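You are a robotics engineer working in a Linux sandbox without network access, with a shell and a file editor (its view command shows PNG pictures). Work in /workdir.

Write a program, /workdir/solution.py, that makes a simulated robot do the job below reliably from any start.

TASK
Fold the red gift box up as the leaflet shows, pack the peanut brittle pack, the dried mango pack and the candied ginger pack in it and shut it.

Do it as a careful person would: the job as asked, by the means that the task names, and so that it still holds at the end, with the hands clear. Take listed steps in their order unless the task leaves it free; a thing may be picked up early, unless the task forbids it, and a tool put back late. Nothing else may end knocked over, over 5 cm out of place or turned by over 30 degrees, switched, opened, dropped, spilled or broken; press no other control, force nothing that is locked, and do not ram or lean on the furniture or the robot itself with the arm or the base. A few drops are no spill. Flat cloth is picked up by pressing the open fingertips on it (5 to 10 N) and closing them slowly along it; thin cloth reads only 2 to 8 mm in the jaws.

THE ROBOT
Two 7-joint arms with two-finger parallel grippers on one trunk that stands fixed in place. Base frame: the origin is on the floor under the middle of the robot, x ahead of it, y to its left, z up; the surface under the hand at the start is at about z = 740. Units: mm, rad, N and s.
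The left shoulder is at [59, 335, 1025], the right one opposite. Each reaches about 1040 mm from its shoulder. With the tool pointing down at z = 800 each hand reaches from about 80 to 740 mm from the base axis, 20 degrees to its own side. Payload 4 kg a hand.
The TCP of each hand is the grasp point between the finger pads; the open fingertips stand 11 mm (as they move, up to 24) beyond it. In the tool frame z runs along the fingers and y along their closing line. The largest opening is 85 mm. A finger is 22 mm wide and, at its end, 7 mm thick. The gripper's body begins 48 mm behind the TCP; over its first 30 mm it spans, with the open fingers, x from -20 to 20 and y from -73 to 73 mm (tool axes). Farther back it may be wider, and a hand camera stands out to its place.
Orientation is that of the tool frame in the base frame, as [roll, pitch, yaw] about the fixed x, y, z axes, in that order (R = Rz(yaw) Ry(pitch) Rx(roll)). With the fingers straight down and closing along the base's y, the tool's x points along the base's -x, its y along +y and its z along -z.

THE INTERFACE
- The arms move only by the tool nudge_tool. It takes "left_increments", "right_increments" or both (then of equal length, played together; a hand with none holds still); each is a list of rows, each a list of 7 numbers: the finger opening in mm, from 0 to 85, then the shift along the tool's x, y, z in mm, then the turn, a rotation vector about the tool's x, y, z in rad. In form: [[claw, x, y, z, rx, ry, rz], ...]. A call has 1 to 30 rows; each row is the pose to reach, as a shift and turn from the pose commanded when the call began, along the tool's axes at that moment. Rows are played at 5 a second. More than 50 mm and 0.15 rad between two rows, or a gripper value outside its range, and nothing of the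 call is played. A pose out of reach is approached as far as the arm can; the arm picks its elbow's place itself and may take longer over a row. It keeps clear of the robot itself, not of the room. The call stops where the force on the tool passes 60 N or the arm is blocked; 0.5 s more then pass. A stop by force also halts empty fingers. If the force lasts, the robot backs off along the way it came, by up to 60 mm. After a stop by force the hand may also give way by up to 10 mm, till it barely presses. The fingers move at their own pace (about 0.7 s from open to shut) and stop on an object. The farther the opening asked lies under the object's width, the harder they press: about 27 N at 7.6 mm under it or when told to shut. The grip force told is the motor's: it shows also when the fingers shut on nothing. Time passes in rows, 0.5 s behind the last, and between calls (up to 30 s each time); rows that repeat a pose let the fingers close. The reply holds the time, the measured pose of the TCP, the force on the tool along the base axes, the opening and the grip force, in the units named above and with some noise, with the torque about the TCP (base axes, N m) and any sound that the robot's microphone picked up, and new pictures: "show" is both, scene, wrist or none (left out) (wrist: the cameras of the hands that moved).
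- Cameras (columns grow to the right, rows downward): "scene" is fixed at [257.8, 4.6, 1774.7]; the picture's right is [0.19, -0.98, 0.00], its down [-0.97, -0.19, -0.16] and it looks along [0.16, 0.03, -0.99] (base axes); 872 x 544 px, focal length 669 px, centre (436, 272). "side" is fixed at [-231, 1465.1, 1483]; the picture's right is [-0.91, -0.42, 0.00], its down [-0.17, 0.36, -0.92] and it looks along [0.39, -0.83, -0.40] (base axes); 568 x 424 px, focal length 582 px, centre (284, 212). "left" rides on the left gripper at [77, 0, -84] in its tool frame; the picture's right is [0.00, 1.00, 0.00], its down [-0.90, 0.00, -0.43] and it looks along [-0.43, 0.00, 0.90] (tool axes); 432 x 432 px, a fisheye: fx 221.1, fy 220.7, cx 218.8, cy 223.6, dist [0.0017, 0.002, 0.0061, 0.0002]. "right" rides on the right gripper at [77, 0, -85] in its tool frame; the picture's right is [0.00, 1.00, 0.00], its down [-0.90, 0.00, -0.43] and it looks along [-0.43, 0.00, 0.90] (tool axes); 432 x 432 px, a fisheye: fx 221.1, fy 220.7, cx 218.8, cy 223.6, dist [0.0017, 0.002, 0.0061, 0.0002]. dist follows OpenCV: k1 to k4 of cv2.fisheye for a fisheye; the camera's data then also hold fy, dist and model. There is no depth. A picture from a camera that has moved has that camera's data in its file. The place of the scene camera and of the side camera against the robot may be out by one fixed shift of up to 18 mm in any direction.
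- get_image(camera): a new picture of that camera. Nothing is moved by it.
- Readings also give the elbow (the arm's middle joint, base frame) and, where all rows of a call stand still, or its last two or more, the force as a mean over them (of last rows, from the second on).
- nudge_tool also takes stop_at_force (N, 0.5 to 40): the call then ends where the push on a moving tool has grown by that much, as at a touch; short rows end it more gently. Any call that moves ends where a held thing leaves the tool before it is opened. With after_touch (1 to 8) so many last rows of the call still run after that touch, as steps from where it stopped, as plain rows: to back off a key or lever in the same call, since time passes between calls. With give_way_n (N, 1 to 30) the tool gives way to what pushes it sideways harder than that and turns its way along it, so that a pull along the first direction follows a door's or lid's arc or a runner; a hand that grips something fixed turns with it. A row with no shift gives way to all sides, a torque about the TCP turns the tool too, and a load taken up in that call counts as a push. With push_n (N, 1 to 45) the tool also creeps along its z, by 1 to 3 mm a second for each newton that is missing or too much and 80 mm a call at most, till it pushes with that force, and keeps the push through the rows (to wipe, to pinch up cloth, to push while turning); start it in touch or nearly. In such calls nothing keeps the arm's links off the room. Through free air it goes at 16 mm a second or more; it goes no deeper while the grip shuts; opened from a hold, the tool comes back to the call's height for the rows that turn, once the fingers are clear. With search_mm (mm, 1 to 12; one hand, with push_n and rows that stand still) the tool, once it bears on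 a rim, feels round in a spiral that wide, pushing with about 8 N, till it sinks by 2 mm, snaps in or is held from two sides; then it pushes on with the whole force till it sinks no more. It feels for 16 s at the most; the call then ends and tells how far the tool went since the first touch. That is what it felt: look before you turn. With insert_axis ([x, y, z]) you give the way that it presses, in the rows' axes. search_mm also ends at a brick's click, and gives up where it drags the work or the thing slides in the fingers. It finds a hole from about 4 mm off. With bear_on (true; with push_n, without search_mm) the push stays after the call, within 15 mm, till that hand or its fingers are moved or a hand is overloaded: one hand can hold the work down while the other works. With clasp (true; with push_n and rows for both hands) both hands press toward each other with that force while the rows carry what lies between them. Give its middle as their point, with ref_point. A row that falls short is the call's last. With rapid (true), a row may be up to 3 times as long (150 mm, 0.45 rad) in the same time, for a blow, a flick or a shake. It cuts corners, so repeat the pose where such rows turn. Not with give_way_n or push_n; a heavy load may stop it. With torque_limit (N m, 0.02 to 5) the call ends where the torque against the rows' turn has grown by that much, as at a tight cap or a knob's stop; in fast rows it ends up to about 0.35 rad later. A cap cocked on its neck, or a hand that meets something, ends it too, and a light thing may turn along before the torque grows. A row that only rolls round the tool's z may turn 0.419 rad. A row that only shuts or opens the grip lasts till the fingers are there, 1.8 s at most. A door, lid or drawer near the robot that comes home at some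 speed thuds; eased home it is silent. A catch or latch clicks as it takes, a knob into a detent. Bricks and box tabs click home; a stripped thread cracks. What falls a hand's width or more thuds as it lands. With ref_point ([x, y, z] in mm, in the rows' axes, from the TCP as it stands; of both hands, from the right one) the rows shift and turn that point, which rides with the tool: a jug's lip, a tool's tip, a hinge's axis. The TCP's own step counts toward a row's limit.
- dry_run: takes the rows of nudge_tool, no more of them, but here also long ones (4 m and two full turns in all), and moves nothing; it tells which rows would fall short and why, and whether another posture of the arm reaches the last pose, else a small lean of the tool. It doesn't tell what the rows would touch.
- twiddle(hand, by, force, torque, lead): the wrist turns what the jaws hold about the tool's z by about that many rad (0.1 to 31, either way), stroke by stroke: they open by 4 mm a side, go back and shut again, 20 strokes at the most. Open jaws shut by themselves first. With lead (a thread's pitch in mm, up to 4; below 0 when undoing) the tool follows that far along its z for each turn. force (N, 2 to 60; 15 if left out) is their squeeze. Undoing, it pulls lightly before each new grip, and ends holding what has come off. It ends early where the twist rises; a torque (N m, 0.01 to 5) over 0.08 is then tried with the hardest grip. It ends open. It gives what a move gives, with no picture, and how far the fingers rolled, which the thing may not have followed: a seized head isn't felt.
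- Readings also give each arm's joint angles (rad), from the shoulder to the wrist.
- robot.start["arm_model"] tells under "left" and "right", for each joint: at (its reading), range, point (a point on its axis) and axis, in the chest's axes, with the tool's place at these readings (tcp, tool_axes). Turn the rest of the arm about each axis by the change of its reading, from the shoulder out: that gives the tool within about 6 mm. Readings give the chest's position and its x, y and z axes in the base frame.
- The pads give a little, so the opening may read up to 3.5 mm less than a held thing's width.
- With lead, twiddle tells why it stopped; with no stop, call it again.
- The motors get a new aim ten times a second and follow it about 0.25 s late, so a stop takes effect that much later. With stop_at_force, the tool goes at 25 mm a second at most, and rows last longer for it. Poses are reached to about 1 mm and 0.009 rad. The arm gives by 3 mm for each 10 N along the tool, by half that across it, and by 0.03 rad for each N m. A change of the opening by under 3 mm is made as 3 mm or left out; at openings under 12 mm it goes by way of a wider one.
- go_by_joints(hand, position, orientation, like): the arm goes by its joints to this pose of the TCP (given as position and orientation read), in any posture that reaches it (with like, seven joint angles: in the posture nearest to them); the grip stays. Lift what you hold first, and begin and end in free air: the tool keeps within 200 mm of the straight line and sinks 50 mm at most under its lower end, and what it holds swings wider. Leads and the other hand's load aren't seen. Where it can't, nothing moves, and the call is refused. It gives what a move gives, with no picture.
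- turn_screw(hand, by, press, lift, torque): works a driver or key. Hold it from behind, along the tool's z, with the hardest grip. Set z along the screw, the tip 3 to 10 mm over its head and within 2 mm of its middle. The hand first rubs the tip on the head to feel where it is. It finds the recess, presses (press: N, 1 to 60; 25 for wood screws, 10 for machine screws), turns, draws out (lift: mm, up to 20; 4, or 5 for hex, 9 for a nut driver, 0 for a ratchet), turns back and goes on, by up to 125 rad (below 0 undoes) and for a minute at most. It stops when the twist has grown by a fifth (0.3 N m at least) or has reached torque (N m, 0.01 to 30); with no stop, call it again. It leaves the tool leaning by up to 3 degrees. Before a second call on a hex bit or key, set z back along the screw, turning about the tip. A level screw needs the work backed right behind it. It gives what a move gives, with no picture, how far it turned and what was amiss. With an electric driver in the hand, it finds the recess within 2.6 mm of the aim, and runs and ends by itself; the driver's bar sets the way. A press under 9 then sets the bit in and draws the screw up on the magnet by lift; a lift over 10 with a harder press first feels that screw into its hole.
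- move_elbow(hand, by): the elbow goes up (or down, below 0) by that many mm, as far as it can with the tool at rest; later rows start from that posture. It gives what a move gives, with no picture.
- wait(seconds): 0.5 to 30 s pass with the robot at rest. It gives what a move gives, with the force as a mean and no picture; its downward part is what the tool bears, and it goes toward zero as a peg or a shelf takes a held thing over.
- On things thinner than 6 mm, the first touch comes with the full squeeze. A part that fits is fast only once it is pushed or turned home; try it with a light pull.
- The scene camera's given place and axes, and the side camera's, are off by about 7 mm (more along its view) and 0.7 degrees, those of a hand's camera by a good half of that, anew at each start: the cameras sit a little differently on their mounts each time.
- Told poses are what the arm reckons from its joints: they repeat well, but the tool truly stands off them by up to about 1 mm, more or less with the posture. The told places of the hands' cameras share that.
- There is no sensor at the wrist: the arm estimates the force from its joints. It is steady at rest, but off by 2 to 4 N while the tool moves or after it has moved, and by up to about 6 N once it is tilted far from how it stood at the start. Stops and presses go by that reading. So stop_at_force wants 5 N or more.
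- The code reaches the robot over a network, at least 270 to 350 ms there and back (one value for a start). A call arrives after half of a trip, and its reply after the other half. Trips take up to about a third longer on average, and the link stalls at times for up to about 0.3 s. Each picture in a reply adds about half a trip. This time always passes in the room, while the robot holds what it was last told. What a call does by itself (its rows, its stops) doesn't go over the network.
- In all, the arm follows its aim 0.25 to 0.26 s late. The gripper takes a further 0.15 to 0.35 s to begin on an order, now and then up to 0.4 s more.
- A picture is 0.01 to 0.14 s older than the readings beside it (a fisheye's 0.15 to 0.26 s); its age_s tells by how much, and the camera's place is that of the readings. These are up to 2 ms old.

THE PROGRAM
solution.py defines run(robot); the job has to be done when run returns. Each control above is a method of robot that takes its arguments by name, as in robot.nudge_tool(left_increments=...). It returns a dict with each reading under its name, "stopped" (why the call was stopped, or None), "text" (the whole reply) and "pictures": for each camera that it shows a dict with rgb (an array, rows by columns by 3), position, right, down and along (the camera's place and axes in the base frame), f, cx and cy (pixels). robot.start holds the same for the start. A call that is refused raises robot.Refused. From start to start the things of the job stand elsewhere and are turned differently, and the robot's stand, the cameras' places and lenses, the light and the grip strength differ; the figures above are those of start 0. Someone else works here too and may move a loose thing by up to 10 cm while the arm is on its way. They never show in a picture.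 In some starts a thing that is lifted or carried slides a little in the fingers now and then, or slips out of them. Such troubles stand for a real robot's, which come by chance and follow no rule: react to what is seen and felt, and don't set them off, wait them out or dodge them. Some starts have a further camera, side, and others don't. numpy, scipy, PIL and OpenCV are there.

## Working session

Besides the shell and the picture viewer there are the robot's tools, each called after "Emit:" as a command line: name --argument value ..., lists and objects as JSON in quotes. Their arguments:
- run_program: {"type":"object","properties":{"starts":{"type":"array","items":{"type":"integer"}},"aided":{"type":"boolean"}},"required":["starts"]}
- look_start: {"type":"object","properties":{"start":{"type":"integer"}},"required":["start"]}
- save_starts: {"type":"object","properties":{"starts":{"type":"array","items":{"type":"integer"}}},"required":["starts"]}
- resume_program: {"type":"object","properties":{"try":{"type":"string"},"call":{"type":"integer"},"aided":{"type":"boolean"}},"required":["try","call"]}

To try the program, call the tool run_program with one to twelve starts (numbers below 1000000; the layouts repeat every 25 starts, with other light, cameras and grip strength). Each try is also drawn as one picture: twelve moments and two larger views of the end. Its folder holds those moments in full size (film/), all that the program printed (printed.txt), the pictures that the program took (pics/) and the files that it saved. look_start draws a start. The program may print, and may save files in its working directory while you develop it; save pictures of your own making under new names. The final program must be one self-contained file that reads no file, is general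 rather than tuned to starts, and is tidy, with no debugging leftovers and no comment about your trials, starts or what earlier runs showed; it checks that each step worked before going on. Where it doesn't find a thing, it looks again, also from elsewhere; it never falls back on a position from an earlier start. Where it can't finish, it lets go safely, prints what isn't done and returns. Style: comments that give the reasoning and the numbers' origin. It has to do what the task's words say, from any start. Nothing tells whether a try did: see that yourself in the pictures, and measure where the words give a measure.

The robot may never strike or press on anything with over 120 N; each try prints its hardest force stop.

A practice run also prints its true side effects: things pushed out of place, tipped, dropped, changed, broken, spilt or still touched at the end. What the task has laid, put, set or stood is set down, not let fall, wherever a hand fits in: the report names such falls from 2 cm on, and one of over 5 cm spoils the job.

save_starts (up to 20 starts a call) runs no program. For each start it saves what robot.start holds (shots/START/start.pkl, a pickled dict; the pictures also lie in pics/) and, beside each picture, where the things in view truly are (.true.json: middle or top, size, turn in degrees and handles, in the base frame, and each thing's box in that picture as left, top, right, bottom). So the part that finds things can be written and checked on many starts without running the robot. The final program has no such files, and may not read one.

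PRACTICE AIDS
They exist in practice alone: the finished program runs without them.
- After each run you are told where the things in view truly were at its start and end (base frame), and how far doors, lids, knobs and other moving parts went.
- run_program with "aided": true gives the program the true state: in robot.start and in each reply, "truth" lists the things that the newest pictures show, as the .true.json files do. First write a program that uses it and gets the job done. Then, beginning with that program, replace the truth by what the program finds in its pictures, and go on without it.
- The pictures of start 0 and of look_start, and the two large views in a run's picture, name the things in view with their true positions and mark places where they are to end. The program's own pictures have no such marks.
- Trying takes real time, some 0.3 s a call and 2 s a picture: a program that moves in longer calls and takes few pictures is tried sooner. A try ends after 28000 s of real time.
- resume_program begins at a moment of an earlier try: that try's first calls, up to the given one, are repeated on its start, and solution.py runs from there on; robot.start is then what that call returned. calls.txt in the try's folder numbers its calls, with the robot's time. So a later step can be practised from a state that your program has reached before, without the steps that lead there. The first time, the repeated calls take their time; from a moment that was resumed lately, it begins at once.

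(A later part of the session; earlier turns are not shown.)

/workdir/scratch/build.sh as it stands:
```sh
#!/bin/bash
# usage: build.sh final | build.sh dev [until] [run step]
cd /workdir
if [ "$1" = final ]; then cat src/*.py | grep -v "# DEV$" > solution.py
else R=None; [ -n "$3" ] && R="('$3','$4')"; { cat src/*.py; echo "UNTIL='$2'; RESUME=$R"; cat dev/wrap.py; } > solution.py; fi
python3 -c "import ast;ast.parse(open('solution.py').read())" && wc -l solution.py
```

```bash
cd /workdir; cat src/h_pack.py src/i_lid.py; cat dev/wrap.py; cat scratch/mock.py
```

```text
class Packing(Folding):
    """Sets the packs side by side into the open box, with the right hand."""
    SLOTS = (54, -54, 0)          # x of their middles: 12 mm gaps for the fingers, 10 for the wings
    CARRY = 58                    # a carried pack's underside: just over the walls, so that it cannot fall far
    DEPTH = 14                    # how far down a pack's sides the fingertips go

    def views_over(self, hand, spot):
        """Two views from 110 mm apart, which tell how high a pack lies."""
        views = []
        for side in (55, -55):
            self.arms.move(hand, [np.array([spot[0] - 77, spot[1] + side, 930, 0, 0, 0, 60])] * 2)
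            views.append(self.arms.view(hand))
        return views

    def left_away(self):
        return [np.array([self.box.pose[0] - 80, self.box.pose[1] + 300, 930, 0, 0, 0, 60])]

    def slot_of(self, pack):
        """The slot in which a pack lies flat and clear of the wings and the flap, or None."""
        x, y, z = self.box.from_room(pack.top)
        askew = abs(wrap(pack.yaw - self.box.pose[2] - 90, 180))
        slot = min(self.SLOTS, key=lambda slot: abs(slot - x))
        fits = abs(x - slot) < 11 and abs(x) + 52 * sin(askew) < 61 and abs(y + 4) < 12 and z < 32 and askew < 9
        return slot if fits else None

    def take_stock(self):
        """Returns the free slots, and the packs that are still to be packed with the views that show them."""
        arms, middle = self.arms, self.box.to_room((0, 0, 0))
        board = middle + [0, -470, 0] if self.board is None else self.board
        arms.lift_off(TABLE + 105)
        arms.move('right', [np.array([board[0] - 77, board[1] + 55, 930, 0, 0, 0, 60])])
        views = self.views_over('left', middle)
        self.look(views=views)
        arms.move('left', self.left_away())
        inside = [pack for pack in find_packs(views) if np.abs(self.box.from_room(pack.top)[:2]).max() < 130]
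        free = [slot for slot in self.SLOTS if slot not in map(self.slot_of, inside)]
        loose = [(pack, views) for pack in inside if self.slot_of(pack) is None]
        if loose:                                     # it takes up room that another pack would need
            return free, loose
        # A pack that has slipped lies somewhere between the board and the box.
        for spot in (board, (board + middle) / 2, board + [-60, -110, 0], board + [50, 0, 0]):
            if len(loose) >= len(free):
                break
            views = self.views_over('right', spot)
            loose += [(pack, views) for pack in find_packs(views)
                      if (np.linalg.norm(pack.top - board) < 200 or self.table.clearance(pack.top) > 0)
                      and all(np.linalg.norm(pack.top - other.top) > 17 for other in inside + [p for p, _ in loose])]
        return free, sorted(loose, key=lambda found: -found[0].score)[:len(free)]

    def grip_pose(self, top, heading, lean, opening, roll=0):
        """The pose that holds a pack by its long sides. The hand leans along the pack; roll tips the pack
        itself about its length, toward the box frame's x."""
        axes = turn(self.box.axes[:, 0] @ [[0, 1, 0], [-1, 0, 0], [0, 0, 0]], roll)
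        return tip_pose(top - axes @ [0, 0, self.DEPTH], heading, along(heading) * lean + self.box.axes[:2, 0] * roll, opening)

    def choose_grip(self, pack, goal):
        """Headings at the pack and at the goal, and the lean, with which the arm reaches both."""
        def merit(grip):
            start, end, lean = grip
            wrists = [top + 320 * np.r_[along(heading) * sin(lean), cos(lean)] + [0, 0, rise]
                      for top, heading in ((pack.top, start), (goal, end)) for rise in (0, 60)]
            return min(spare_reach('right', np.array(wrists)).min(), 35) - abs(lean) / 3 - abs(end - start) / 90

        def headings(yaw):                            # the right wrist rolls from -140 to 210
            return [h for h in wrap(yaw, 180) + np.array([-180, 0, 180]) if -125 < h < 150]

        return max(((start, end, lean) for start in headings(pack.yaw) for end in headings(self.box.pose[2] + 90)
                    for lean in (0, 12, -12, 22, -22)), key=merit)

    def pick(self, pack, views, heading, lean):
        """Takes a last look from right above, then grips the pack. Returns it as it was seen then."""
        arms = self.arms
        above = self.grip_pose(pack.top + [0, 0, 70], heading, lean, 60)
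        arms.move('right', [raised(above, 60), above, above])
        seen = pack.fitted([*views, arms.view('right')])
        if seen.score < 0.6 or np.linalg.norm(seen.top - pack.top) > 14:
            raise Upset('the pack is not where it was seen')
        heading += wrap(seen.yaw - heading, 180)
        arms.move('right', [self.grip_pose(seen.top + [0, 0, 25], heading, lean, 58)] * 2, step=25)
        arms.move('right', [self.grip_pose(seen.top, heading, lean, 58)], stop_at_force=10)
        # 3 under the pack's width holds it well and does not crush it.
        arms.move('right', [self.grip_pose(seen.top, heading, lean, 39)] * 5)
        if not 39.5 < arms.reply['right_opening'] < 46:
            raise Upset('the pack is not in the fingers')
        return seen, heading

    def carry(self, pack, start, goal, end, lean, roll):
        """Low over the table, along the box's middle line and down into the slot."""
        arms, height = self.arms, TABLE + self.CARRY + Pack.HEIGHT
        first = np.r_[pack.top[:2], max(height, pack.top[2] + 25)]
        x, y, _ = self.box.from_room(first)
        # Both the flap and the wings are lower than the walls, so the straight way is free.
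        last = np.r_[goal[:2], height + abs(roll) / 3]
        way = [self.grip_pose(first + (last - first) * part, start + (end - start) * part, lean, 39, roll * part ** 2)
               for part in np.linspace(0, 1, 9)]
        arms.move('right', way[:1], step=15, carrying=True)
        arms.move('right', way[1:] + way[-1:], step=40, carrying=True)
        # The pack may have slid in the fingers on the way.
        held = Pack(last, end, np.array([1, 0]) * roll * np.sign(self.box.axes[:2, 0] @ along(end - 90)))
        seen = held.fitted([arms.view('right')])
        if arms.reply['right_opening'] < 39.5:
            raise Upset('the pack has slipped out')
        slid = along(end) * np.clip((seen.top - last)[:2] @ along(end), -25, 25) * (seen.score > 0.6)
        print('slid %.2f' % seen.score, seen.top - last)  # DEV
        goal = goal - np.r_[slid, 0] + [0, 0, 21 * sin(abs(roll)) + 1]
        arms.move('right', [self.grip_pose(np.r_[goal[:2], last[2]], end, lean, 39, roll)], carrying=True)
        try:
            arms.move('right', [self.grip_pose(goal, end, lean, 39, roll)], carrying=True, stop_at_force=8)
        except Upset as upset:                        # it has touched down early, or slipped
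            print(f'setting a pack down: {upset}')
        pose = arms.aim['right']
        let_go = np.r_[pose[:6], 47]
        out = let_go - np.r_[attitude(pose[3], pose[4:6])[:, 2] * 65, 0, 0, 0, 0]
        arms.move('right', [let_go] * 5 + [out], step=15)

    def pack(self):
        for _ in range(9):
            try:
                free, loose = self.take_stock()
                if not free:
                    return
                if not loose:
                    raise Upset('no pack was found')
                # The ginger, which has the palest wrapper, is named last, and the peanut brittle lies farthest from it.
                palest = max((pack for pack, _ in loose), key=lambda pack: pack.paleness)
                pack, views = max(loose, key=lambda found: np.linalg.norm(found[0].top - palest.top)
                                  + 30 * (found[0].top[2] > TABLE + 38) * found[0].top[2])
                # Next to a side the hand leans inward, or its knuckle would meet the wall.
                goal, roll = self.box.to_room((free[0], -4, 2 * SKIN + Pack.HEIGHT)), -12 * np.sign(free[0])
                start, end, lean = self.choose_grip(pack, goal)
                pack, start = self.pick(pack, views, start, lean)
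                self.carry(pack, start, goal, end, lean, roll)
            except Upset as upset:
                print(f'packing: {upset}')
                self.put_down()
        raise Failed('packing')

    def put_down(self):
        """After an upset: whatever the right hand holds is lowered till it touches, and let go."""
        arms = self.arms
        pose = np.r_[arms.measured('right')[:6], arms.aim['right'][6]]
        if pose[6] == 39:
            if arms.reply['right_opening'] > 39.5:
                try:
                    arms.move('right', [raised(pose, TABLE + 29 - pose[2])], carrying=True, stop_at_force=8)
                except Upset:
                    pass
            arms.move('right', [np.r_[arms.aim['right'][:6], 52]] * 4)


class Job(Packing):
    """The lid, and the whole job."""

    def raise_back_wall(self, _):
        """Pushed from behind, the lid would bend at its own crease first and its wings would meet the
        ears. So the back wall's crease is broken beforehand, by pulling the lid up taut by its flap."""
        arms, hand = self.arms, self.back

        def grip(wall, lean, opening=0, up=14, pull=0):
            return self.at((0, *(on_lid(wall, 0, 137.9 + pull) + up * along(90 - lean))), 0, (0, lean), opening)

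        rest = self.box.angles['back wall'] + 0.74 * self.box.angles['lid']     # as seen from the lower crease
        lean = np.clip(rest + self.box.angles['flap'] - 90, -40, 10)
        self.hold(self.front, (0, -15), [grip(rest, lean, 40, 120), grip(rest, lean, 40, 70)], height=23, depth=10)
        arms.move(hand, [grip(rest, lean, 40), *[grip(rest, lean)] * 5], step=25)
        if arms.reply[hand + '_opening'] < 1.5:
            raise Upset('the flap is not in the fingers')
        arms.move(hand, [grip(wall, -5, pull=2) for wall in np.linspace(rest, 88, 15)], step=25)
        self.peek('lifted', hand)  # DEV
        arms.wait(5)
        # That has bent the flap straight, so on the way down the hand tips over and folds it to 130 again.
        arms.move(hand, [grip(wall, np.interp(wall, [10, 70], [50, -5])) for wall in np.linspace(84, 10, 14)], step=25)
        self.peek('refolded', hand)  # DEV
        arms.wait(3)
        arms.move(hand, [grip(wall, lean) for wall, lean in ((12, 30), (14, 12), (15, -2))]
                  + [grip(15, -2, opening) for opening in (8, 8, 15, 15, 30, 30, 60, 60)] + [grip(15, -2, 60, 80)])

    def shut_lid(self, attempt):
        """The back finger pushes the lid over. The front finger first keeps the box from sliding, then tucks
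        the flap in behind the inner wall."""
        arms = self.arms

        def pusher(y, z, lean=55):                    # side on, so that its knuckles stay off the table
            return self.at((0, y, z), 90, (0, -lean))

        def push(wall, lid, radius, lean=55):         # the fingers are 22 wide
            return pusher(*on_lid(wall, lid, radius, SKIN + 11 * abs(sin(wall + lid + lean))), lean)

        def tucker(y, z):
            return self.at((0, y, z), 0, (0, 45), 0, (0, -1), TIP)

        def tuck(lid, flap, radius):
            direction = 90 - lid - flap
            return tucker(*(on_lid(90, lid, 137.9) + radius * along(direction) + SKIN * along(direction + 90)))

        flap = self.box.angles['flap']
        arms.go({self.back: [pusher(-300, 170, 25), pusher(-310, 100, 45)], self.front: [tucker(150, 170), tucker(110, 80)]})
        self.check_unmoved()
        arms.move(self.front, [tucker(86, 42), tucker(76.5, 42)], step=20)
        arms.move(self.back, [pusher(-300, 13), pusher(-250, 13), push(20, 0, 110), push(30, 4, 108), push(42, 8, 105),
                              push(60, 12, 95), push(76, 16, 80), push(87, 22, 65), push(89, 35, 58)], step=18)
        self.peek('wall up')  # DEV
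        arms.move(self.back, [push(89, 48, 55, 50), push(90, 58, 55, 45), push(90, 66, 55, 40)], step=10)
        self.peek('lid 66')  # DEV
        # Sliding up the flap as it pushes, the finger's friction holds the lid up while the flap bends.
        arms.move(self.front, [tucker(100, 46), tucker(102, 90), tuck(66, flap - 20, 38)]
                  + [tuck(66, angle, radius) for angle, radius in zip(np.linspace(flap, 110, 6), np.linspace(32, 25, 6))], step=10)
        self.peek('tucked')  # DEV
        arms.go({self.back: [push(90, lid, 55, 40) for lid in (69, 72, 75, 78, 78)],
                 self.front: [tuck(*bend) for bend in ((69, 111, 25), (72, 112, 25), (75, 112, 22), (77, 112, 17), (77, 112, 17))]})
        self.peek('lowered')  # DEV
        arms.move(self.front, [tucker(70, 64), tucker(95, 66), tucker(110, 100)], step=10)
        self.peek('entered')  # DEV
        arms.move(self.back, [push(90, lid, 55, 40) for lid in (82, 86, 90, 94, 98, 98)], step=8)
        self.peek('pressed')  # DEV
        arms.move(self.back, [push(90, 75, 55, 40), push(90, 80, 110, 30)] + [push(90, lid, 110, 30) for lid in (85, 89, 92, 95, 95)], step=10)
        self.peek('home')  # DEV
        arms.wait(5)
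        arms.move(self.back, [push(90, lid, 110, 30) for lid in (92, 90, 88, 85, 80, 72, 60)], step=8)

    def close_box(self):
        def angle(name):
            return self.box.angles[name]

        def shut():
            if angle('back wall') + angle('lid') < 165:
                return False
            self.stand_back(70, 190)                  # only from low down does a gap show over the walls
            self.look({'back wall': 89, 'lid': 90}, {'back wall': 87, 'lid': 84})
            return angle('back wall') + angle('lid') > 174

        self.step('raising the back wall', self.raise_back_wall,
                  lambda: angle('back wall') + angle('lid') > 9 and angle('flap') > 57,
                  {'back wall': 15, 'lid': 2, 'flap': 70}, {'back wall': 15, 'lid': 2, 'flap': 40})
        self.box.angles.update({f'{end} back ear': 88 for end in ENDS.values()})
        self.step('shutting the lid', self.shut_lid, shut, {'back wall': 88, 'lid': 90, 'flap': 90},
                  {'back wall': 84, 'lid': 72, 'flap': 90}, {'back wall': 78, 'lid': 55, 'flap': 65},
                  {'back wall': 52, 'lid': 50, 'flap': 60}, height=280)

    def steps(self):
        return (self.survey, self.fold_sides, self.fold_ears, self.fold_front_wall, self.fold_flap_and_wings,
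                self.pack, self.close_box)


def run(robot):
    job = Job(robot)
    todo = list(job.steps())
    try:
        while todo:
            todo[0]()
            todo.pop(0)
    except (Failed, Upset, robot.Refused) as reason:
        print(f'Stopped at {reason}. Not done:', ', '.join(step.__name__.replace('_', ' ') for step in todo))
        job.put_down()
        job.arms.lift_off(TABLE + 200)

# ================= dev wrapper =================
import builtins, os, pickle, time, traceback
np.set_printoptions(precision=1, suppress=True, linewidth=170)
def print(*a,**k):
    with open('log.txt','a') as f: builtins.print(*a,file=f,**k)
def dbg(*a):
    with open('dbg.txt','a') as f: builtins.print(*a,file=f)
SHORT={'far':'F','near':'N','side':'s','front':'f','back':'b','ear':'e','wall':'w','lid':'L','wing':'wg','flap':'fl','top':'t','inner':'i'}
def short(n): return ''.join(SHORT.get(w,w) for w in n.split())
class Spy:
    def __init__(s,robot):
        s.r=robot; s.start=robot.start; s.Refused=robot.Refused; s.n=0; s.fresh={}; s.pics=[]; s.looks=[]; s.clock=robot.start['clock']
    def __getattr__(s,name):
        f=getattr(s.r,name)
        def g(**k):
            r=f(**k); s.n+=1; s.clock=r.get('clock',s.clock)
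            if r.get('pictures'):
                for t in r.get('truth',[]) or []: s.fresh[t['name'].replace('red gift box ','')]=t
                for c,p in r['pictures'].items(): s.pics.append(dict(n=s.n,cam=c,pic={**p,'rgb':cv2.imencode('.png',p['rgb'])[1]},truth=r.get('truth')))
            extra=[l for l in r['text'].split('\n') if l.startswith('heard') or 'out of reach' in l or 'leant' in l]
            if extra: print('  TEXT c%d'%s.n,' | '.join(extra)[:130])
            if r.get('stopped'): print('  STOP c%d'%s.n,r['stopped'][:80])
            return r
        return g
def true_state(job):
    T=job.arms.robot.fresh; m=job.box.mirror; ang={}
    for k,t in T.items():
        if 'now' in t:
            n=k.replace('lid wing','wing').replace('lid flap','flap').replace('left','far' if m>0 else 'near').replace('right','near' if m>0 else 'far')
            ang[n]=t['now']
    pts=[]
    for n,p in (('left side',(91.5*m,0)),('right side',(-91.5*m,0)),('front wall',(0,74.1)),('back wall',(0,-74.1))):
        if n in T and 'pivot' in T[n]: pts.append((p,job.box.from_room(T[n]['pivot'])[:2]))
    e=None
    if len(pts)>=3:
        A=np.array([p[0] for p in pts],float); Bq=np.array([p[1] for p in pts],float); a=A-A.mean(0); q=Bq-Bq.mean(0)
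        e=np.r_[Bq.mean(0)-A.mean(0),np.degrees(np.arctan2((a[:,0]*q[:,1]-a[:,1]*q[:,0]).sum(),(a*q).sum()))]
    elif 'red gift box' in T: e=job.box.from_room(T['red gift box']['centre'])[:2]
    return e,ang
_look=Workplace.look
def look(s,*o,**k):
    spy=s.arms.robot; V=k.get('views')
    if not V: spy.fresh={}; V=[s.arms.view(h) for h in HANDS]
    before=s.box.copy(); spy.looks.append(dict(n=spy.n,pose=before.pose,mirror=before.mirror,angles=before.angles,outcomes=o))
    try: moved=_look(s,*o,views=V)
    except Upset: print('  LOOK FAILED c%d'%spy.n); raise
    e,ang=true_state(s); said=s.__dict__.setdefault('said',{}); out=[]
    for n in CREASES:
        a=s.box.angles[n]; t=ang.get(n)
        if abs(a-said.get(n,(0,0))[0])>6 or (t is not None and abs(t-said.get(n,(0,0))[1])>4):
            said[n]=(a,a if t is None else t); out.append('%s=%.0f'%(short(n),a)+('' if t is None else '/%.0f'%t))
    c=s.box.cost(V); line=' c%d t%.0f cost%.2f mv%.0f'%(spy.n,spy.clock,c,moved)+('' if e is None else ' e'+','.join('%.1f'%v for v in e))+' '+' '.join(out)
    dbg(line)
    if o or c>0.12 or moved>5 or (e is not None and np.abs(e).max()>2.5): print(line)
    return moved
Workplace.look=look
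def peek(s,tag,hand=None):
    spy=s.arms.robot; spy.fresh={}
    for h in HANDS: spy.get_image(camera=h)
    e,ang=true_state(s); said=s.__dict__.setdefault('peeked',{}); out=[]
    for n,t in ang.items():
        if abs(t-said.get(n,0))>1.5: said[n]=t; out.append('%s=%.0f'%(short(n),t))
    print('  .',tag,'c%d'%spy.n,'e',e,'tilt',spy.fresh.get('red gift box',{}).get('tilt'),*[('F',(s.arms.force(h)@s.box.axes).round().astype(int).tolist(),s.lag(h).round().astype(int).tolist()) for h in ([hand] if hand else (s.front,s.back))],' '.join(out))
Workplace.peek=peek
def checkpoint(job,name):
    spy=job.arms.robot
    st={k:v for k,v in job.__dict__.items() if k not in ('arms','box','table')}
    pickle.dump(dict(n=spy.n,st=st,box=job.box and (job.box.pose,job.box.mirror,job.box.angles),table=job.table and job.table.__dict__,aim=job.arms.aim,mounts=job.arms.mounts),open('ck_%s.pkl'%name,'wb'))
    with open('cks.txt','a') as f: builtins.print(name,spy.n,'t%.0f'%spy.clock,file=f)
_slide=Workplace.slide
def slide(s,change): print(' slide',s.box.pose,change,'slack %.0f'%s.slack(s.box.pose[None,:2],s.box.pose[2])[0]); _slide(s,change)
Workplace.slide=slide
def run(robot):
    spy=Spy(robot); job=Job(spy); steps=job.steps(); names=[f.__name__ for f in steps]; k=0
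    if RESUME:
        no=re.search(r'start(\d+)',os.getcwd()).group(1)
        d=pickle.load(open('/workdir/runs/%s_start%s/ck_%s.pkl'%(RESUME[0],no,RESUME[1]),'rb')); k=names.index(RESUME[1])
        job.__dict__.update(d['st']); job.box=Box(*d['box'][0],d['box'][1],d['box'][2]); job.table=TableMap.__new__(TableMap); job.table.__dict__.update(d['table'])
        job.arms.aim,job.arms.mounts,spy.n=d['aim'],d['mounts'],d['n']
    try:
        for f in steps[k:]:
            checkpoint(job,f.__name__)
            if f.__name__==UNTIL: break
            f()
            if f.__name__=='survey': print('box',job.box.pose,job.box.mirror,'board',job.board,'e',true_state(job)[0],'slack %.0f'%job.slack(job.box.pose[None,:2],job.box.pose[2])[0])
        else: print('DONE')
    except Exception as ex:
        print('FAILED',repr(ex)[:200]) if isinstance(ex,(Failed,Upset)) else print(traceback.format_exc()[-700:])
    print('end c%d t%.0f'%(spy.n,spy.clock))
    pickle.dump(dict(pics=spy.pics,mounts=job.arms.mounts,looks=getattr(spy,'looks',[])),open('data.pkl','wb'))
"""kinematic stand-in: catches Python errors and row-limit violations"""
import sys,os,pickle,numpy as np
os.makedirs('/tmp/mock_start2',exist_ok=True); os.chdir('/tmp/mock_start2')
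for f in ('log.txt','dbg.txt'):
    if os.path.exists(f): os.remove(f)
G={}; exec(compile(open('/workdir/solution.py').read().replace("RESUME=(","RESUME=None and ("),'solution.py','exec'),G); Rot=G['Rotation']
S=int(sys.argv[1]) if len(sys.argv)>1 else 2
D=pickle.load(open(f'/workdir/runs/031_start{S}/data.pkl','rb')); pics=[d for d in D if d['cam']!='scene']
class R:
    class Refused(Exception): pass
    def __init__(s):
        s.p={'left':np.array([480,250,1020.]),'right':np.array([520,-140,1020.])}; s.R={h:G['attitude'](180,(0,0)) for h in s.p}; s.w={h:85 for h in s.p}; s.t=0; s.k=0; s.start=s.reply(); s.worst={}
    def reply(s,**k):
        r=dict(stopped=None,text='heard: click, click',clock=s.t,**k)
        for h in s.p: r.update({h+'_position':s.p[h].tolist(),h+'_orientation':Rot.from_matrix(s.R[h]).as_euler('xyz').tolist(),h+'_opening':42 if s.w[h]==39 else s.w[h],h+'_contact_force':[0,0,0],h+'_grasp_force':10})
        return r
    def nudge_tool(s,**k):
        n=[len(k[h+'_increments']) for h in s.p if h+'_increments' in k]; assert len(set(n))==1 and 1<=n[0]<=30,n
        for h in s.p:
            last=np.zeros(7); rows=k.get(h+'_increments')
            if not rows: continue
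            for r in map(np.array,rows):
                assert 0<=r[0]<=85 and np.linalg.norm(r[1:4]-last[1:4])<=50 and (Rot.from_rotvec(last[4:]).inv()*Rot.from_rotvec(r[4:])).magnitude()<=0.15,(r,last); last=r
                w=s.p[h]+s.R[h]@r[1:4]-309*(s.R[h]@Rot.from_rotvec(r[4:]).as_matrix())[:,2]; sp=G['spare_reach'](h,w)
                if sp<0:
                    f=sys._getframe(); st=[]
                    while f: st.append(f.f_code.co_name); f=f.f_back
                    key=(h,[x for x in st if x not in('nudge_tool','g','go','move')][0]); s.worst[key]=min(s.worst.get(key,0),round(sp))
            s.p[h]=s.p[h]+s.R[h]@last[1:4]; s.R[h]=s.R[h]@Rot.from_rotvec(last[4:]).as_matrix(); s.w[h]=last[0]
        s.t+=n[0]/5+0.9; return s.reply()
    def go_by_joints(s,hand,position,orientation,like): s.p[hand]=np.array(position); s.R[hand]=Rot.from_euler('xyz',orientation).as_matrix(); s.t+=6; return s.reply()
    def wait(s,seconds): s.t+=seconds; return s.reply()
    def get_image(s,camera): s.k+=1; s.t+=0.5; return s.reply(pictures={camera:pics[min(s.k-1,8)]['pic']})
def look(s,*o,views=None):
    if o: s.box.angles.update(o[0])
    return 0
G['_look']=look; G['Workplace'].lag=lambda s,h:np.array([0,0,9.])
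if '_slide' not in G: G['Workplace'].look=look
W=G['Packing']; real=G['find_packs']; state=dict(done=0,k=0); over=W.views_over; carry=W.carry
def views_over(s,h,spot): state['job']=s; state['h']=h; return over(s,h,spot)
def carry2(s,*a): carry(s,*a); state['done']+=1
def find(views):
    if 'job' not in state: return real(views)
    j=state['job']; P=G['Pack']; T=[t for t in pics[8]['truth'] if 'pack' in t['name']]
    out=[P(j.box.to_room((x,-4,23)),j.box.pose[2]+90) for x in W.SLOTS[:state['done']]] if state['h']=='left' else [P(np.add(t['centre'],[0,0,10]),t['yaw']) for t in T[state['done']:]]
    for p in out: p.score=0.9
    G['Pack'].fitted=lambda s,v:(setattr(s,'score',0.9),s)[1]
    return out
W.views_over=views_over; W.carry=carry2; G['find_packs']=find
r=R(); G['run'](r)
if os.path.exists('log.txt'): print(''.join(l for l in open('log.txt') if not l.startswith((' c','slid','  TEXT','  .'))))
print('t',r.t,r.worst)
```

```bash
cd /workdir; sed -i "s/h+'_opening':42 if s.w\[h\]==39 else s.w\[h\]/h+'_opening':42 if s.w[h]==39 else max(s.w[h],3)/" scratch/mock.py; scratch/build.sh dev; for s in 2 9 20; do python3 scratch/mock.py $s | tail -8; done; nproc; free -g
```

```text
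1277 solution.py
box [337.  224.1   3.8] -1 board [ 363.8 -155.8  769.4] e None slack -104
 slide [337.  224.1   3.8] [ 48.   30.  -19.2] slack -104
DONE
end c346 t625

t 624.5000000000005 {}
box [391.2 238.2 -17.2] 1 board [ 442.6 -217.9  766.9] e None slack -45
 slide [391.2 238.2 -17.2] [-8.  30.  10.8] slack -45
DONE
end c346 t615

t 614.7000000000005 {}
box [345.2 205.2  -9.3] 1 board [ 323.3 -219.3  769.6] e None slack -36
 slide [345.2 205.2  -9.3] [48.   0.   0.3] slack -36
DONE
end c348 t630

t 630.1000000000003 {}
2
               total        used        free      shared  buff/cache   available
Mem:               3           0           3           0           0           3
Swap:              0           0           0
```

Emit:
run_program --starts '[3,2,5]' --aided true

```text
start 3: the program ran to its end; ended at 779 s after 381 calls; force stops 0; side effects: peanut brittle pack was let fall 2 cm into its place; picture: runs/034_start3/film.png
truly, at the start (base frame, mm): red gift box middle [492.0, 104.0, 741.0], turned 179.0 degrees; peanut brittle pack middle [470.0, -300.0, 758.0], turned -119.0 degrees; red gift box inside top [492.0, 102.0, 743.0], turned 179.0 degrees; dried mango pack middle [539.0, -338.0, 758.0], turned -119.0 degrees; candied ginger pack middle [607.0, -376.0, 758.0], turned -119.0 degrees; sweets board middle [539.0, -338.0, 744.0], turned -119.0 degrees; red gift box lid flap middle [486.0, -175.0, 741.0], turned to 0.0 degrees (shut 90.0, open 0.0); red gift box left lid wing middle [593.0, -92.0, 741.0], turned to 0.0 degrees (shut 90.0, open 0.0); red gift box lid middle [488.0, -87.0, 741.0], turned to -0.0 degrees (shut 90.0, open 0.0); red gift box right side middle [377.0, 107.0, 741.0], turned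 to 0.0 degrees (shut 90.0, open 0.0); red gift box back wall middle [490.0, 6.0, 741.0], turned to -0.0 degrees (shut 90.0, open 0.0); red gift box front wall middle [495.0, 202.0, 741.0], turned to -0.0 degrees (shut 90.0, open 0.0); red gift box right back ear middle [375.0, 9.0, 741.0], turned to 0.0 degrees (shut 90.0, open 0.0); red gift box right front ear middle [379.0, 207.0, 741.0], turned to -0.0 degrees (shut 90.0, open 0.0); red gift box wall top middle [495.0, 230.0, 741.0], turned to -0.0 degrees (shut 90.0, open 0.0); red gift box right lid wing middle [383.0, -88.0, 741.0], turned to 0.0 degrees (shut 90.0, open 0.0)
truly, at the end (base frame, mm): red gift box middle [479.0, 116.0, 741.0], turned 178.0 degrees; peanut brittle pack middle [546.0, 105.0, 753.0], turned -93.0 degrees; red gift box inside top [479.0, 114.0, 743.0], turned 178.0 degrees; dried mango pack middle [417.0, 114.0, 753.0], turned -92.0 degrees; candied ginger pack middle [473.0, 109.0, 753.0], turned -91.0 degrees; red gift box left side middle [570.0, 112.0, 766.0], turned to 91.6 degrees (shut 90.0, open 0.0); red gift box wall top middle [483.0, 187.0, 790.0], turned to 89.5 degrees (shut 90.0, open 0.0); red gift box left back ear middle [540.0, 38.0, 765.0], turned to 81.4 degrees (shut 90.0, open 0.0); red gift box left front ear middle [544.0, 184.0, 765.0], turned to 89.6 degrees (shut 90.0, open 0.0); red gift box inner wall middle [482.0, 183.0, 766.0], turned to 89.7 degrees (shut 90.0, open 0.0); red gift box front wall middle [483.0, 190.0, 766.0], turned to 89.4 degrees (shut 90.0, open 0.0); red gift box back wall middle [475.0, 18.0, 741.0], turned to 0.0 degrees (shut 90.0, open 0.0); red gift box right back ear middle [412.0, 44.0, 765.0], turned to 81.7 degrees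 (shut 90.0, open 0.0); red gift box right front ear middle [421.0, 189.0, 765.0], turned to 89.6 degrees (shut 90.0, open 0.0); red gift box right side middle [389.0, 120.0, 766.0], turned to 91.5 degrees (shut 90.0, open 0.0); red gift box left lid wing middle [556.0, -82.0, 760.0], turned to 94.7 degrees (shut 90.0, open 0.0)
truly, parts that move: red gift box lid flap turns from 90 (shut) to 0 (open) degrees: 0 at the start, 0 to 140.2 on the way, 81.9 at the end; red gift box left lid wing turns from 90 (shut) to 0 (open) degrees: 0 at the start, 0 to 165.7 on the way, 94.7 at the end; red gift box lid turns from 90 (shut) to 0 (open) degrees: -0 at the start, -0.4 to 0.1 on the way, -0.1 at the end; red gift box right side turns from 90 (shut) to 0 (open) degrees: 0 at the start, 0 to 160.2 on the way, 91.5 at the end; red gift box back wall turns from 90 (shut) to 0 (open) degrees: -0 at the start, -1.3 to 1.6 on the way, 0 at the end; red gift box front wall turns from 90 (shut) to 0 (open) degrees: -0 at the start, -0.1 to 90.6 on the way, 89.4 at the end; red gift box right back ear turns from 90 (shut) to 0 (open) degrees: 0 at the start, -76.5 to 147.8 on the way, 81.7 at the end; red gift box right front ear turns from 90 (shut) to 0 (open) degrees: -0 at the start, -76.5 to 148.1 on the way, 89.6 at the end

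start 2: the program ran to its end; ended at 282 s after 148 calls; force stops 5, the hardest at 63 N; side effects: none; picture: runs/034_start2/film.png
truly, at the start (base frame, mm): red gift box middle [337.0, 224.0, 741.0], turned 4.0 degrees; peanut brittle pack middle [291.0, -127.0, 758.0], turned -113.0 degrees; red gift box inside top [337.0, 226.0, 743.0], turned 4.0 degrees; dried mango pack middle [363.0, -157.0, 758.0], turned -113.0 degrees; candied ginger pack middle [435.0, -187.0, 758.0], turned -113.0 degrees; gift box leaflet middle [674.0, 181.0, 873.0], turned -109.0 degrees; red gift box right side middle [453.0, 232.0, 741.0], turned to 0.0 degrees (shut 90.0, open 0.0); sweets board middle [363.0, -157.0, 744.0], turned -113.0 degrees; red gift box right back ear middle [446.0, 329.0, 741.0], turned to 0.0 degrees (shut 90.0, open 0.0); yellow t-shirt middle [691.0, -267.0, 772.0], its own corners (two of the hem, then the upper outer ends) [[589.0, -294.0, 742.0], [678.0, -309.0, 741.0], [764.0, -339.0, 743.0], [653.0, -174.0, 741.0]], the middle of its top edge [787.0, -233.0, 749.0], 23% lying open; red gift box right front ear middle [459.0, 132.0, 741.0], turned to -0.0 degrees (shut 90.0, open 0.0); red gift box back wall middle [331.0, 322.0, 741.0], turned to -0.0 degrees (shut 90.0, open 0.0); red gift box front wall middle [344.0, 126.0, 741.0], turned to -0.0 degrees (shut 90.0, open 0.0); red gift box right lid wing middle [429.0, 425.0, 741.0], turned to 0.0 degrees (shut 90.0, open 0.0); red gift box wall top middle [346.0, 98.0, 741.0], turned to -0.0 degrees (shut 90.0, open 0.0); red gift box inner wall middle [347.0, 72.0, 741.0], turned to 0.0 degrees (shut 90.0, open 0.0)
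truly, at the end (base frame, mm): red gift box middle [387.0, 255.0, 742.0], turned -12.0 degrees; peanut brittle pack middle [291.0, -127.0, 758.0], turned -113.0 degrees; red gift box inside top [388.0, 257.0, 743.0], turned -12.0 degrees; dried mango pack middle [363.0, -157.0, 758.0], turned -113.0 degrees; candied ginger pack middle [435.0, -187.0, 758.0], turned -113.0 degrees; red gift box left front ear middle [310.0, 195.0, 767.0], turned to 82.6 degrees (shut 90.0, open 0.0); red gift box left back ear middle [338.0, 341.0, 767.0], turned to 82.1 degrees (shut 90.0, open 0.0); red gift box left lid wing middle [323.0, 467.0, 742.0], turned to 0.1 degrees (shut 90.0, open 0.0); red gift box lid middle [425.0, 443.0, 741.0], turned to -0.0 degrees (shut 90.0, open 0.0); red gift box inner wall middle [357.0, 106.0, 742.0], turned to -0.0 degrees (shut 90.0, open 0.0); red gift box wall top middle [362.0, 132.0, 742.0], turned to -0.0 degrees (shut 90.0, open 0.0); red gift box front wall middle [368.0, 159.0, 742.0], turned to 0.0 degrees (shut 90.0, open 0.0); red gift box back wall middle [407.0, 352.0, 742.0], turned to -0.0 degrees (shut 90.0, open 0.0); red gift box right front ear middle [435.0, 170.0, 767.0], turned to 84.0 degrees (shut 90.0, open 0.0); red gift box left side middle [297.0, 274.0, 766.0], turned to 87.5 degrees (shut 90.0, open 0.0); red gift box right back ear middle [467.0, 314.0, 767.0], turned to 83.8 degrees (shut 90.0, open 0.0)
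truly, parts that move: red gift box right side turns from 90 (shut) to 0 (open) degrees: 0 at the start, 0 to 159.9 on the way, 87 at the end; red gift box right back ear turns from 90 (shut) to 0 (open) degrees: 0 at the start, -75.6 to 150.5 on the way, 83.8 at the end; red gift box right front ear turns from 90 (shut) to 0 (open) degrees: -0 at the start, -75.6 to 148.4 on the way, 84 at the end; red gift box back wall turns from 90 (shut) to 0 (open) degrees: -0 at the start, -0 to -0 on the way, -0 at the end; red gift box front wall turns from 90 (shut) to 0 (open) degrees: -0 at the start, -0 to 0.1 on the way, 0 at the end; red gift box right lid wing turns from 90 (shut) to 0 (open) degrees: 0 at the start, 0 to 0.1 on the way, 0.1 at the end; red gift box wall top turns from 90 (shut) to 0 (open) degrees: -0 at the start, -0 to -0 on the way, -0 at the end; red gift box inner wall turns from 90 (shut) to 0 (open) degrees: 0 at the start, 0 to 0 on the way, -0 at the end

start 5: the program ran to its end; ended at 1129 s after 611 calls; force stops 1, the hardest at 60 N; side effects: none; picture: runs/034_start5/film.png
truly, at the start (base frame, mm): red gift box middle [461.0, 304.0, 741.0], turned 179.0 degrees; peanut brittle pack middle [481.0, -107.0, 758.0], turned -159.0 degrees; red gift box inside top [461.0, 303.0, 743.0], turned 179.0 degrees; dried mango pack middle [508.0, -180.0, 758.0], turned -159.0 degrees; candied ginger pack middle [536.0, -253.0, 758.0], turned -159.0 degrees; red gift box back wall middle [459.0, 206.0, 741.0], turned to -0.0 degrees (shut 90.0, open 0.0); red gift box left back ear middle [575.0, 205.0, 741.0], turned to 0.0 degrees (shut 90.0, open 0.0); red gift box lid middle [458.0, 113.0, 741.0], turned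 to -0.0 degrees (shut 90.0, open 0.0); red gift box left side middle [576.0, 303.0, 741.0], turned to 0.0 degrees (shut 90.0, open 0.0); red gift box left lid wing middle [563.0, 109.0, 741.0], turned to 0.0 degrees (shut 90.0, open 0.0); gift box leaflet middle [749.0, 218.0, 873.0], turned -79.0 degrees; red gift box right back ear middle [344.0, 208.0, 741.0], turned to 0.0 degrees (shut 90.0, open 0.0); sweets board middle [508.0, -180.0, 744.0], turned -159.0 degrees; red gift box right side middle [345.0, 306.0, 741.0], turned to 0.0 degrees (shut 90.0, open 0.0); red gift box right lid wing middle [352.0, 112.0, 741.0], turned to 0.0 degrees (shut 90.0, open 0.0); red gift box front wall middle [462.0, 403.0, 741.0], turned to -0.0 degrees (shut 90.0, open 0.0)
truly, at the end (base frame, mm): red gift box middle [437.0, 476.0, 741.0], turned 179.0 degrees; peanut brittle pack middle [499.0, 480.0, 753.0], turned -96.0 degrees; red gift box inside top [437.0, 474.0, 743.0], turned 179.0 degrees; dried mango pack middle [376.0, 480.0, 753.0], turned -86.0 degrees; candied ginger pack middle [436.0, 465.0, 753.0], turned -91.0 degrees; red gift box lid flap middle [436.0, 426.0, 924.0], turned to 39.8 degrees (shut 90.0, open 0.0); red gift box lid middle [436.0, 391.0, 846.0], turned to 53.3 degrees (shut 90.0, open 0.0); red gift box right lid wing middle [348.0, 411.0, 844.0], turned to 87.0 degrees (shut 90.0, open 0.0); red gift box wall top middle [439.0, 547.0, 790.0], turned to 81.5 degrees (shut 90.0, open 0.0); red gift box left lid wing middle [523.0, 408.0, 844.0], turned to 89.3 degrees (shut 90.0, open 0.0); red gift box right front ear middle [377.0, 548.0, 765.0], turned to 89.6 degrees (shut 90.0, open 0.0); red gift box front wall middle [439.0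, 550.0, 766.0], turned to 89.5 degrees (shut 90.0, open 0.0); red gift box inner wall middle [439.0, 543.0, 767.0], turned to 97.6 degrees (shut 90.0, open 0.0); red gift box left front ear middle [501.0, 546.0, 765.0], turned to 89.6 degrees (shut 90.0, open 0.0); red gift box right back ear middle [372.0, 405.0, 765.0], turned to 87.3 degrees (shut 90.0, open 0.0); red gift box back wall middle [436.0, 387.0, 761.0], turned to 52.3 degrees (shut 90.0, open 0.0)
truly, parts that move: red gift box back wall turns from 90 (shut) to 0 (open) degrees: -0 at the start, -1.3 to 90.6 on the way, 52.3 at the end; red gift box left back ear turns from 90 (shut) to 0 (open) degrees: 0 at the start, -73.9 to 148.6 on the way, 88.3 at the end; red gift box lid turns from 90 (shut) to 0 (open) degrees: -0 at the start, -1.9 to 87.6 on the way, 53.3 at the end; red gift box left side turns from 90 (shut) to 0 (open) degrees: 0 at the start, 0 to 159.4 on the way, 91.4 at the end; red gift box left lid wing turns from 90 (shut) to 0 (open) degrees: 0 at the start, 0 to 163.7 on the way, 89.3 at the end; red gift box right back ear turns from 90 (shut) to 0 (open) degrees: 0 at the start, -70.7 to 146.9 on the way, 87.3 at the end; red gift box right side turns from 90 (shut) to 0 (open) degrees: 0 at the start, 0 to 158.4 on the way, 90.2 at the end; red gift box right lid wing turns from 90 (shut) to 0 (open) degrees: 0 at the start, 0 to 165 on the way, 87 at the end
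```

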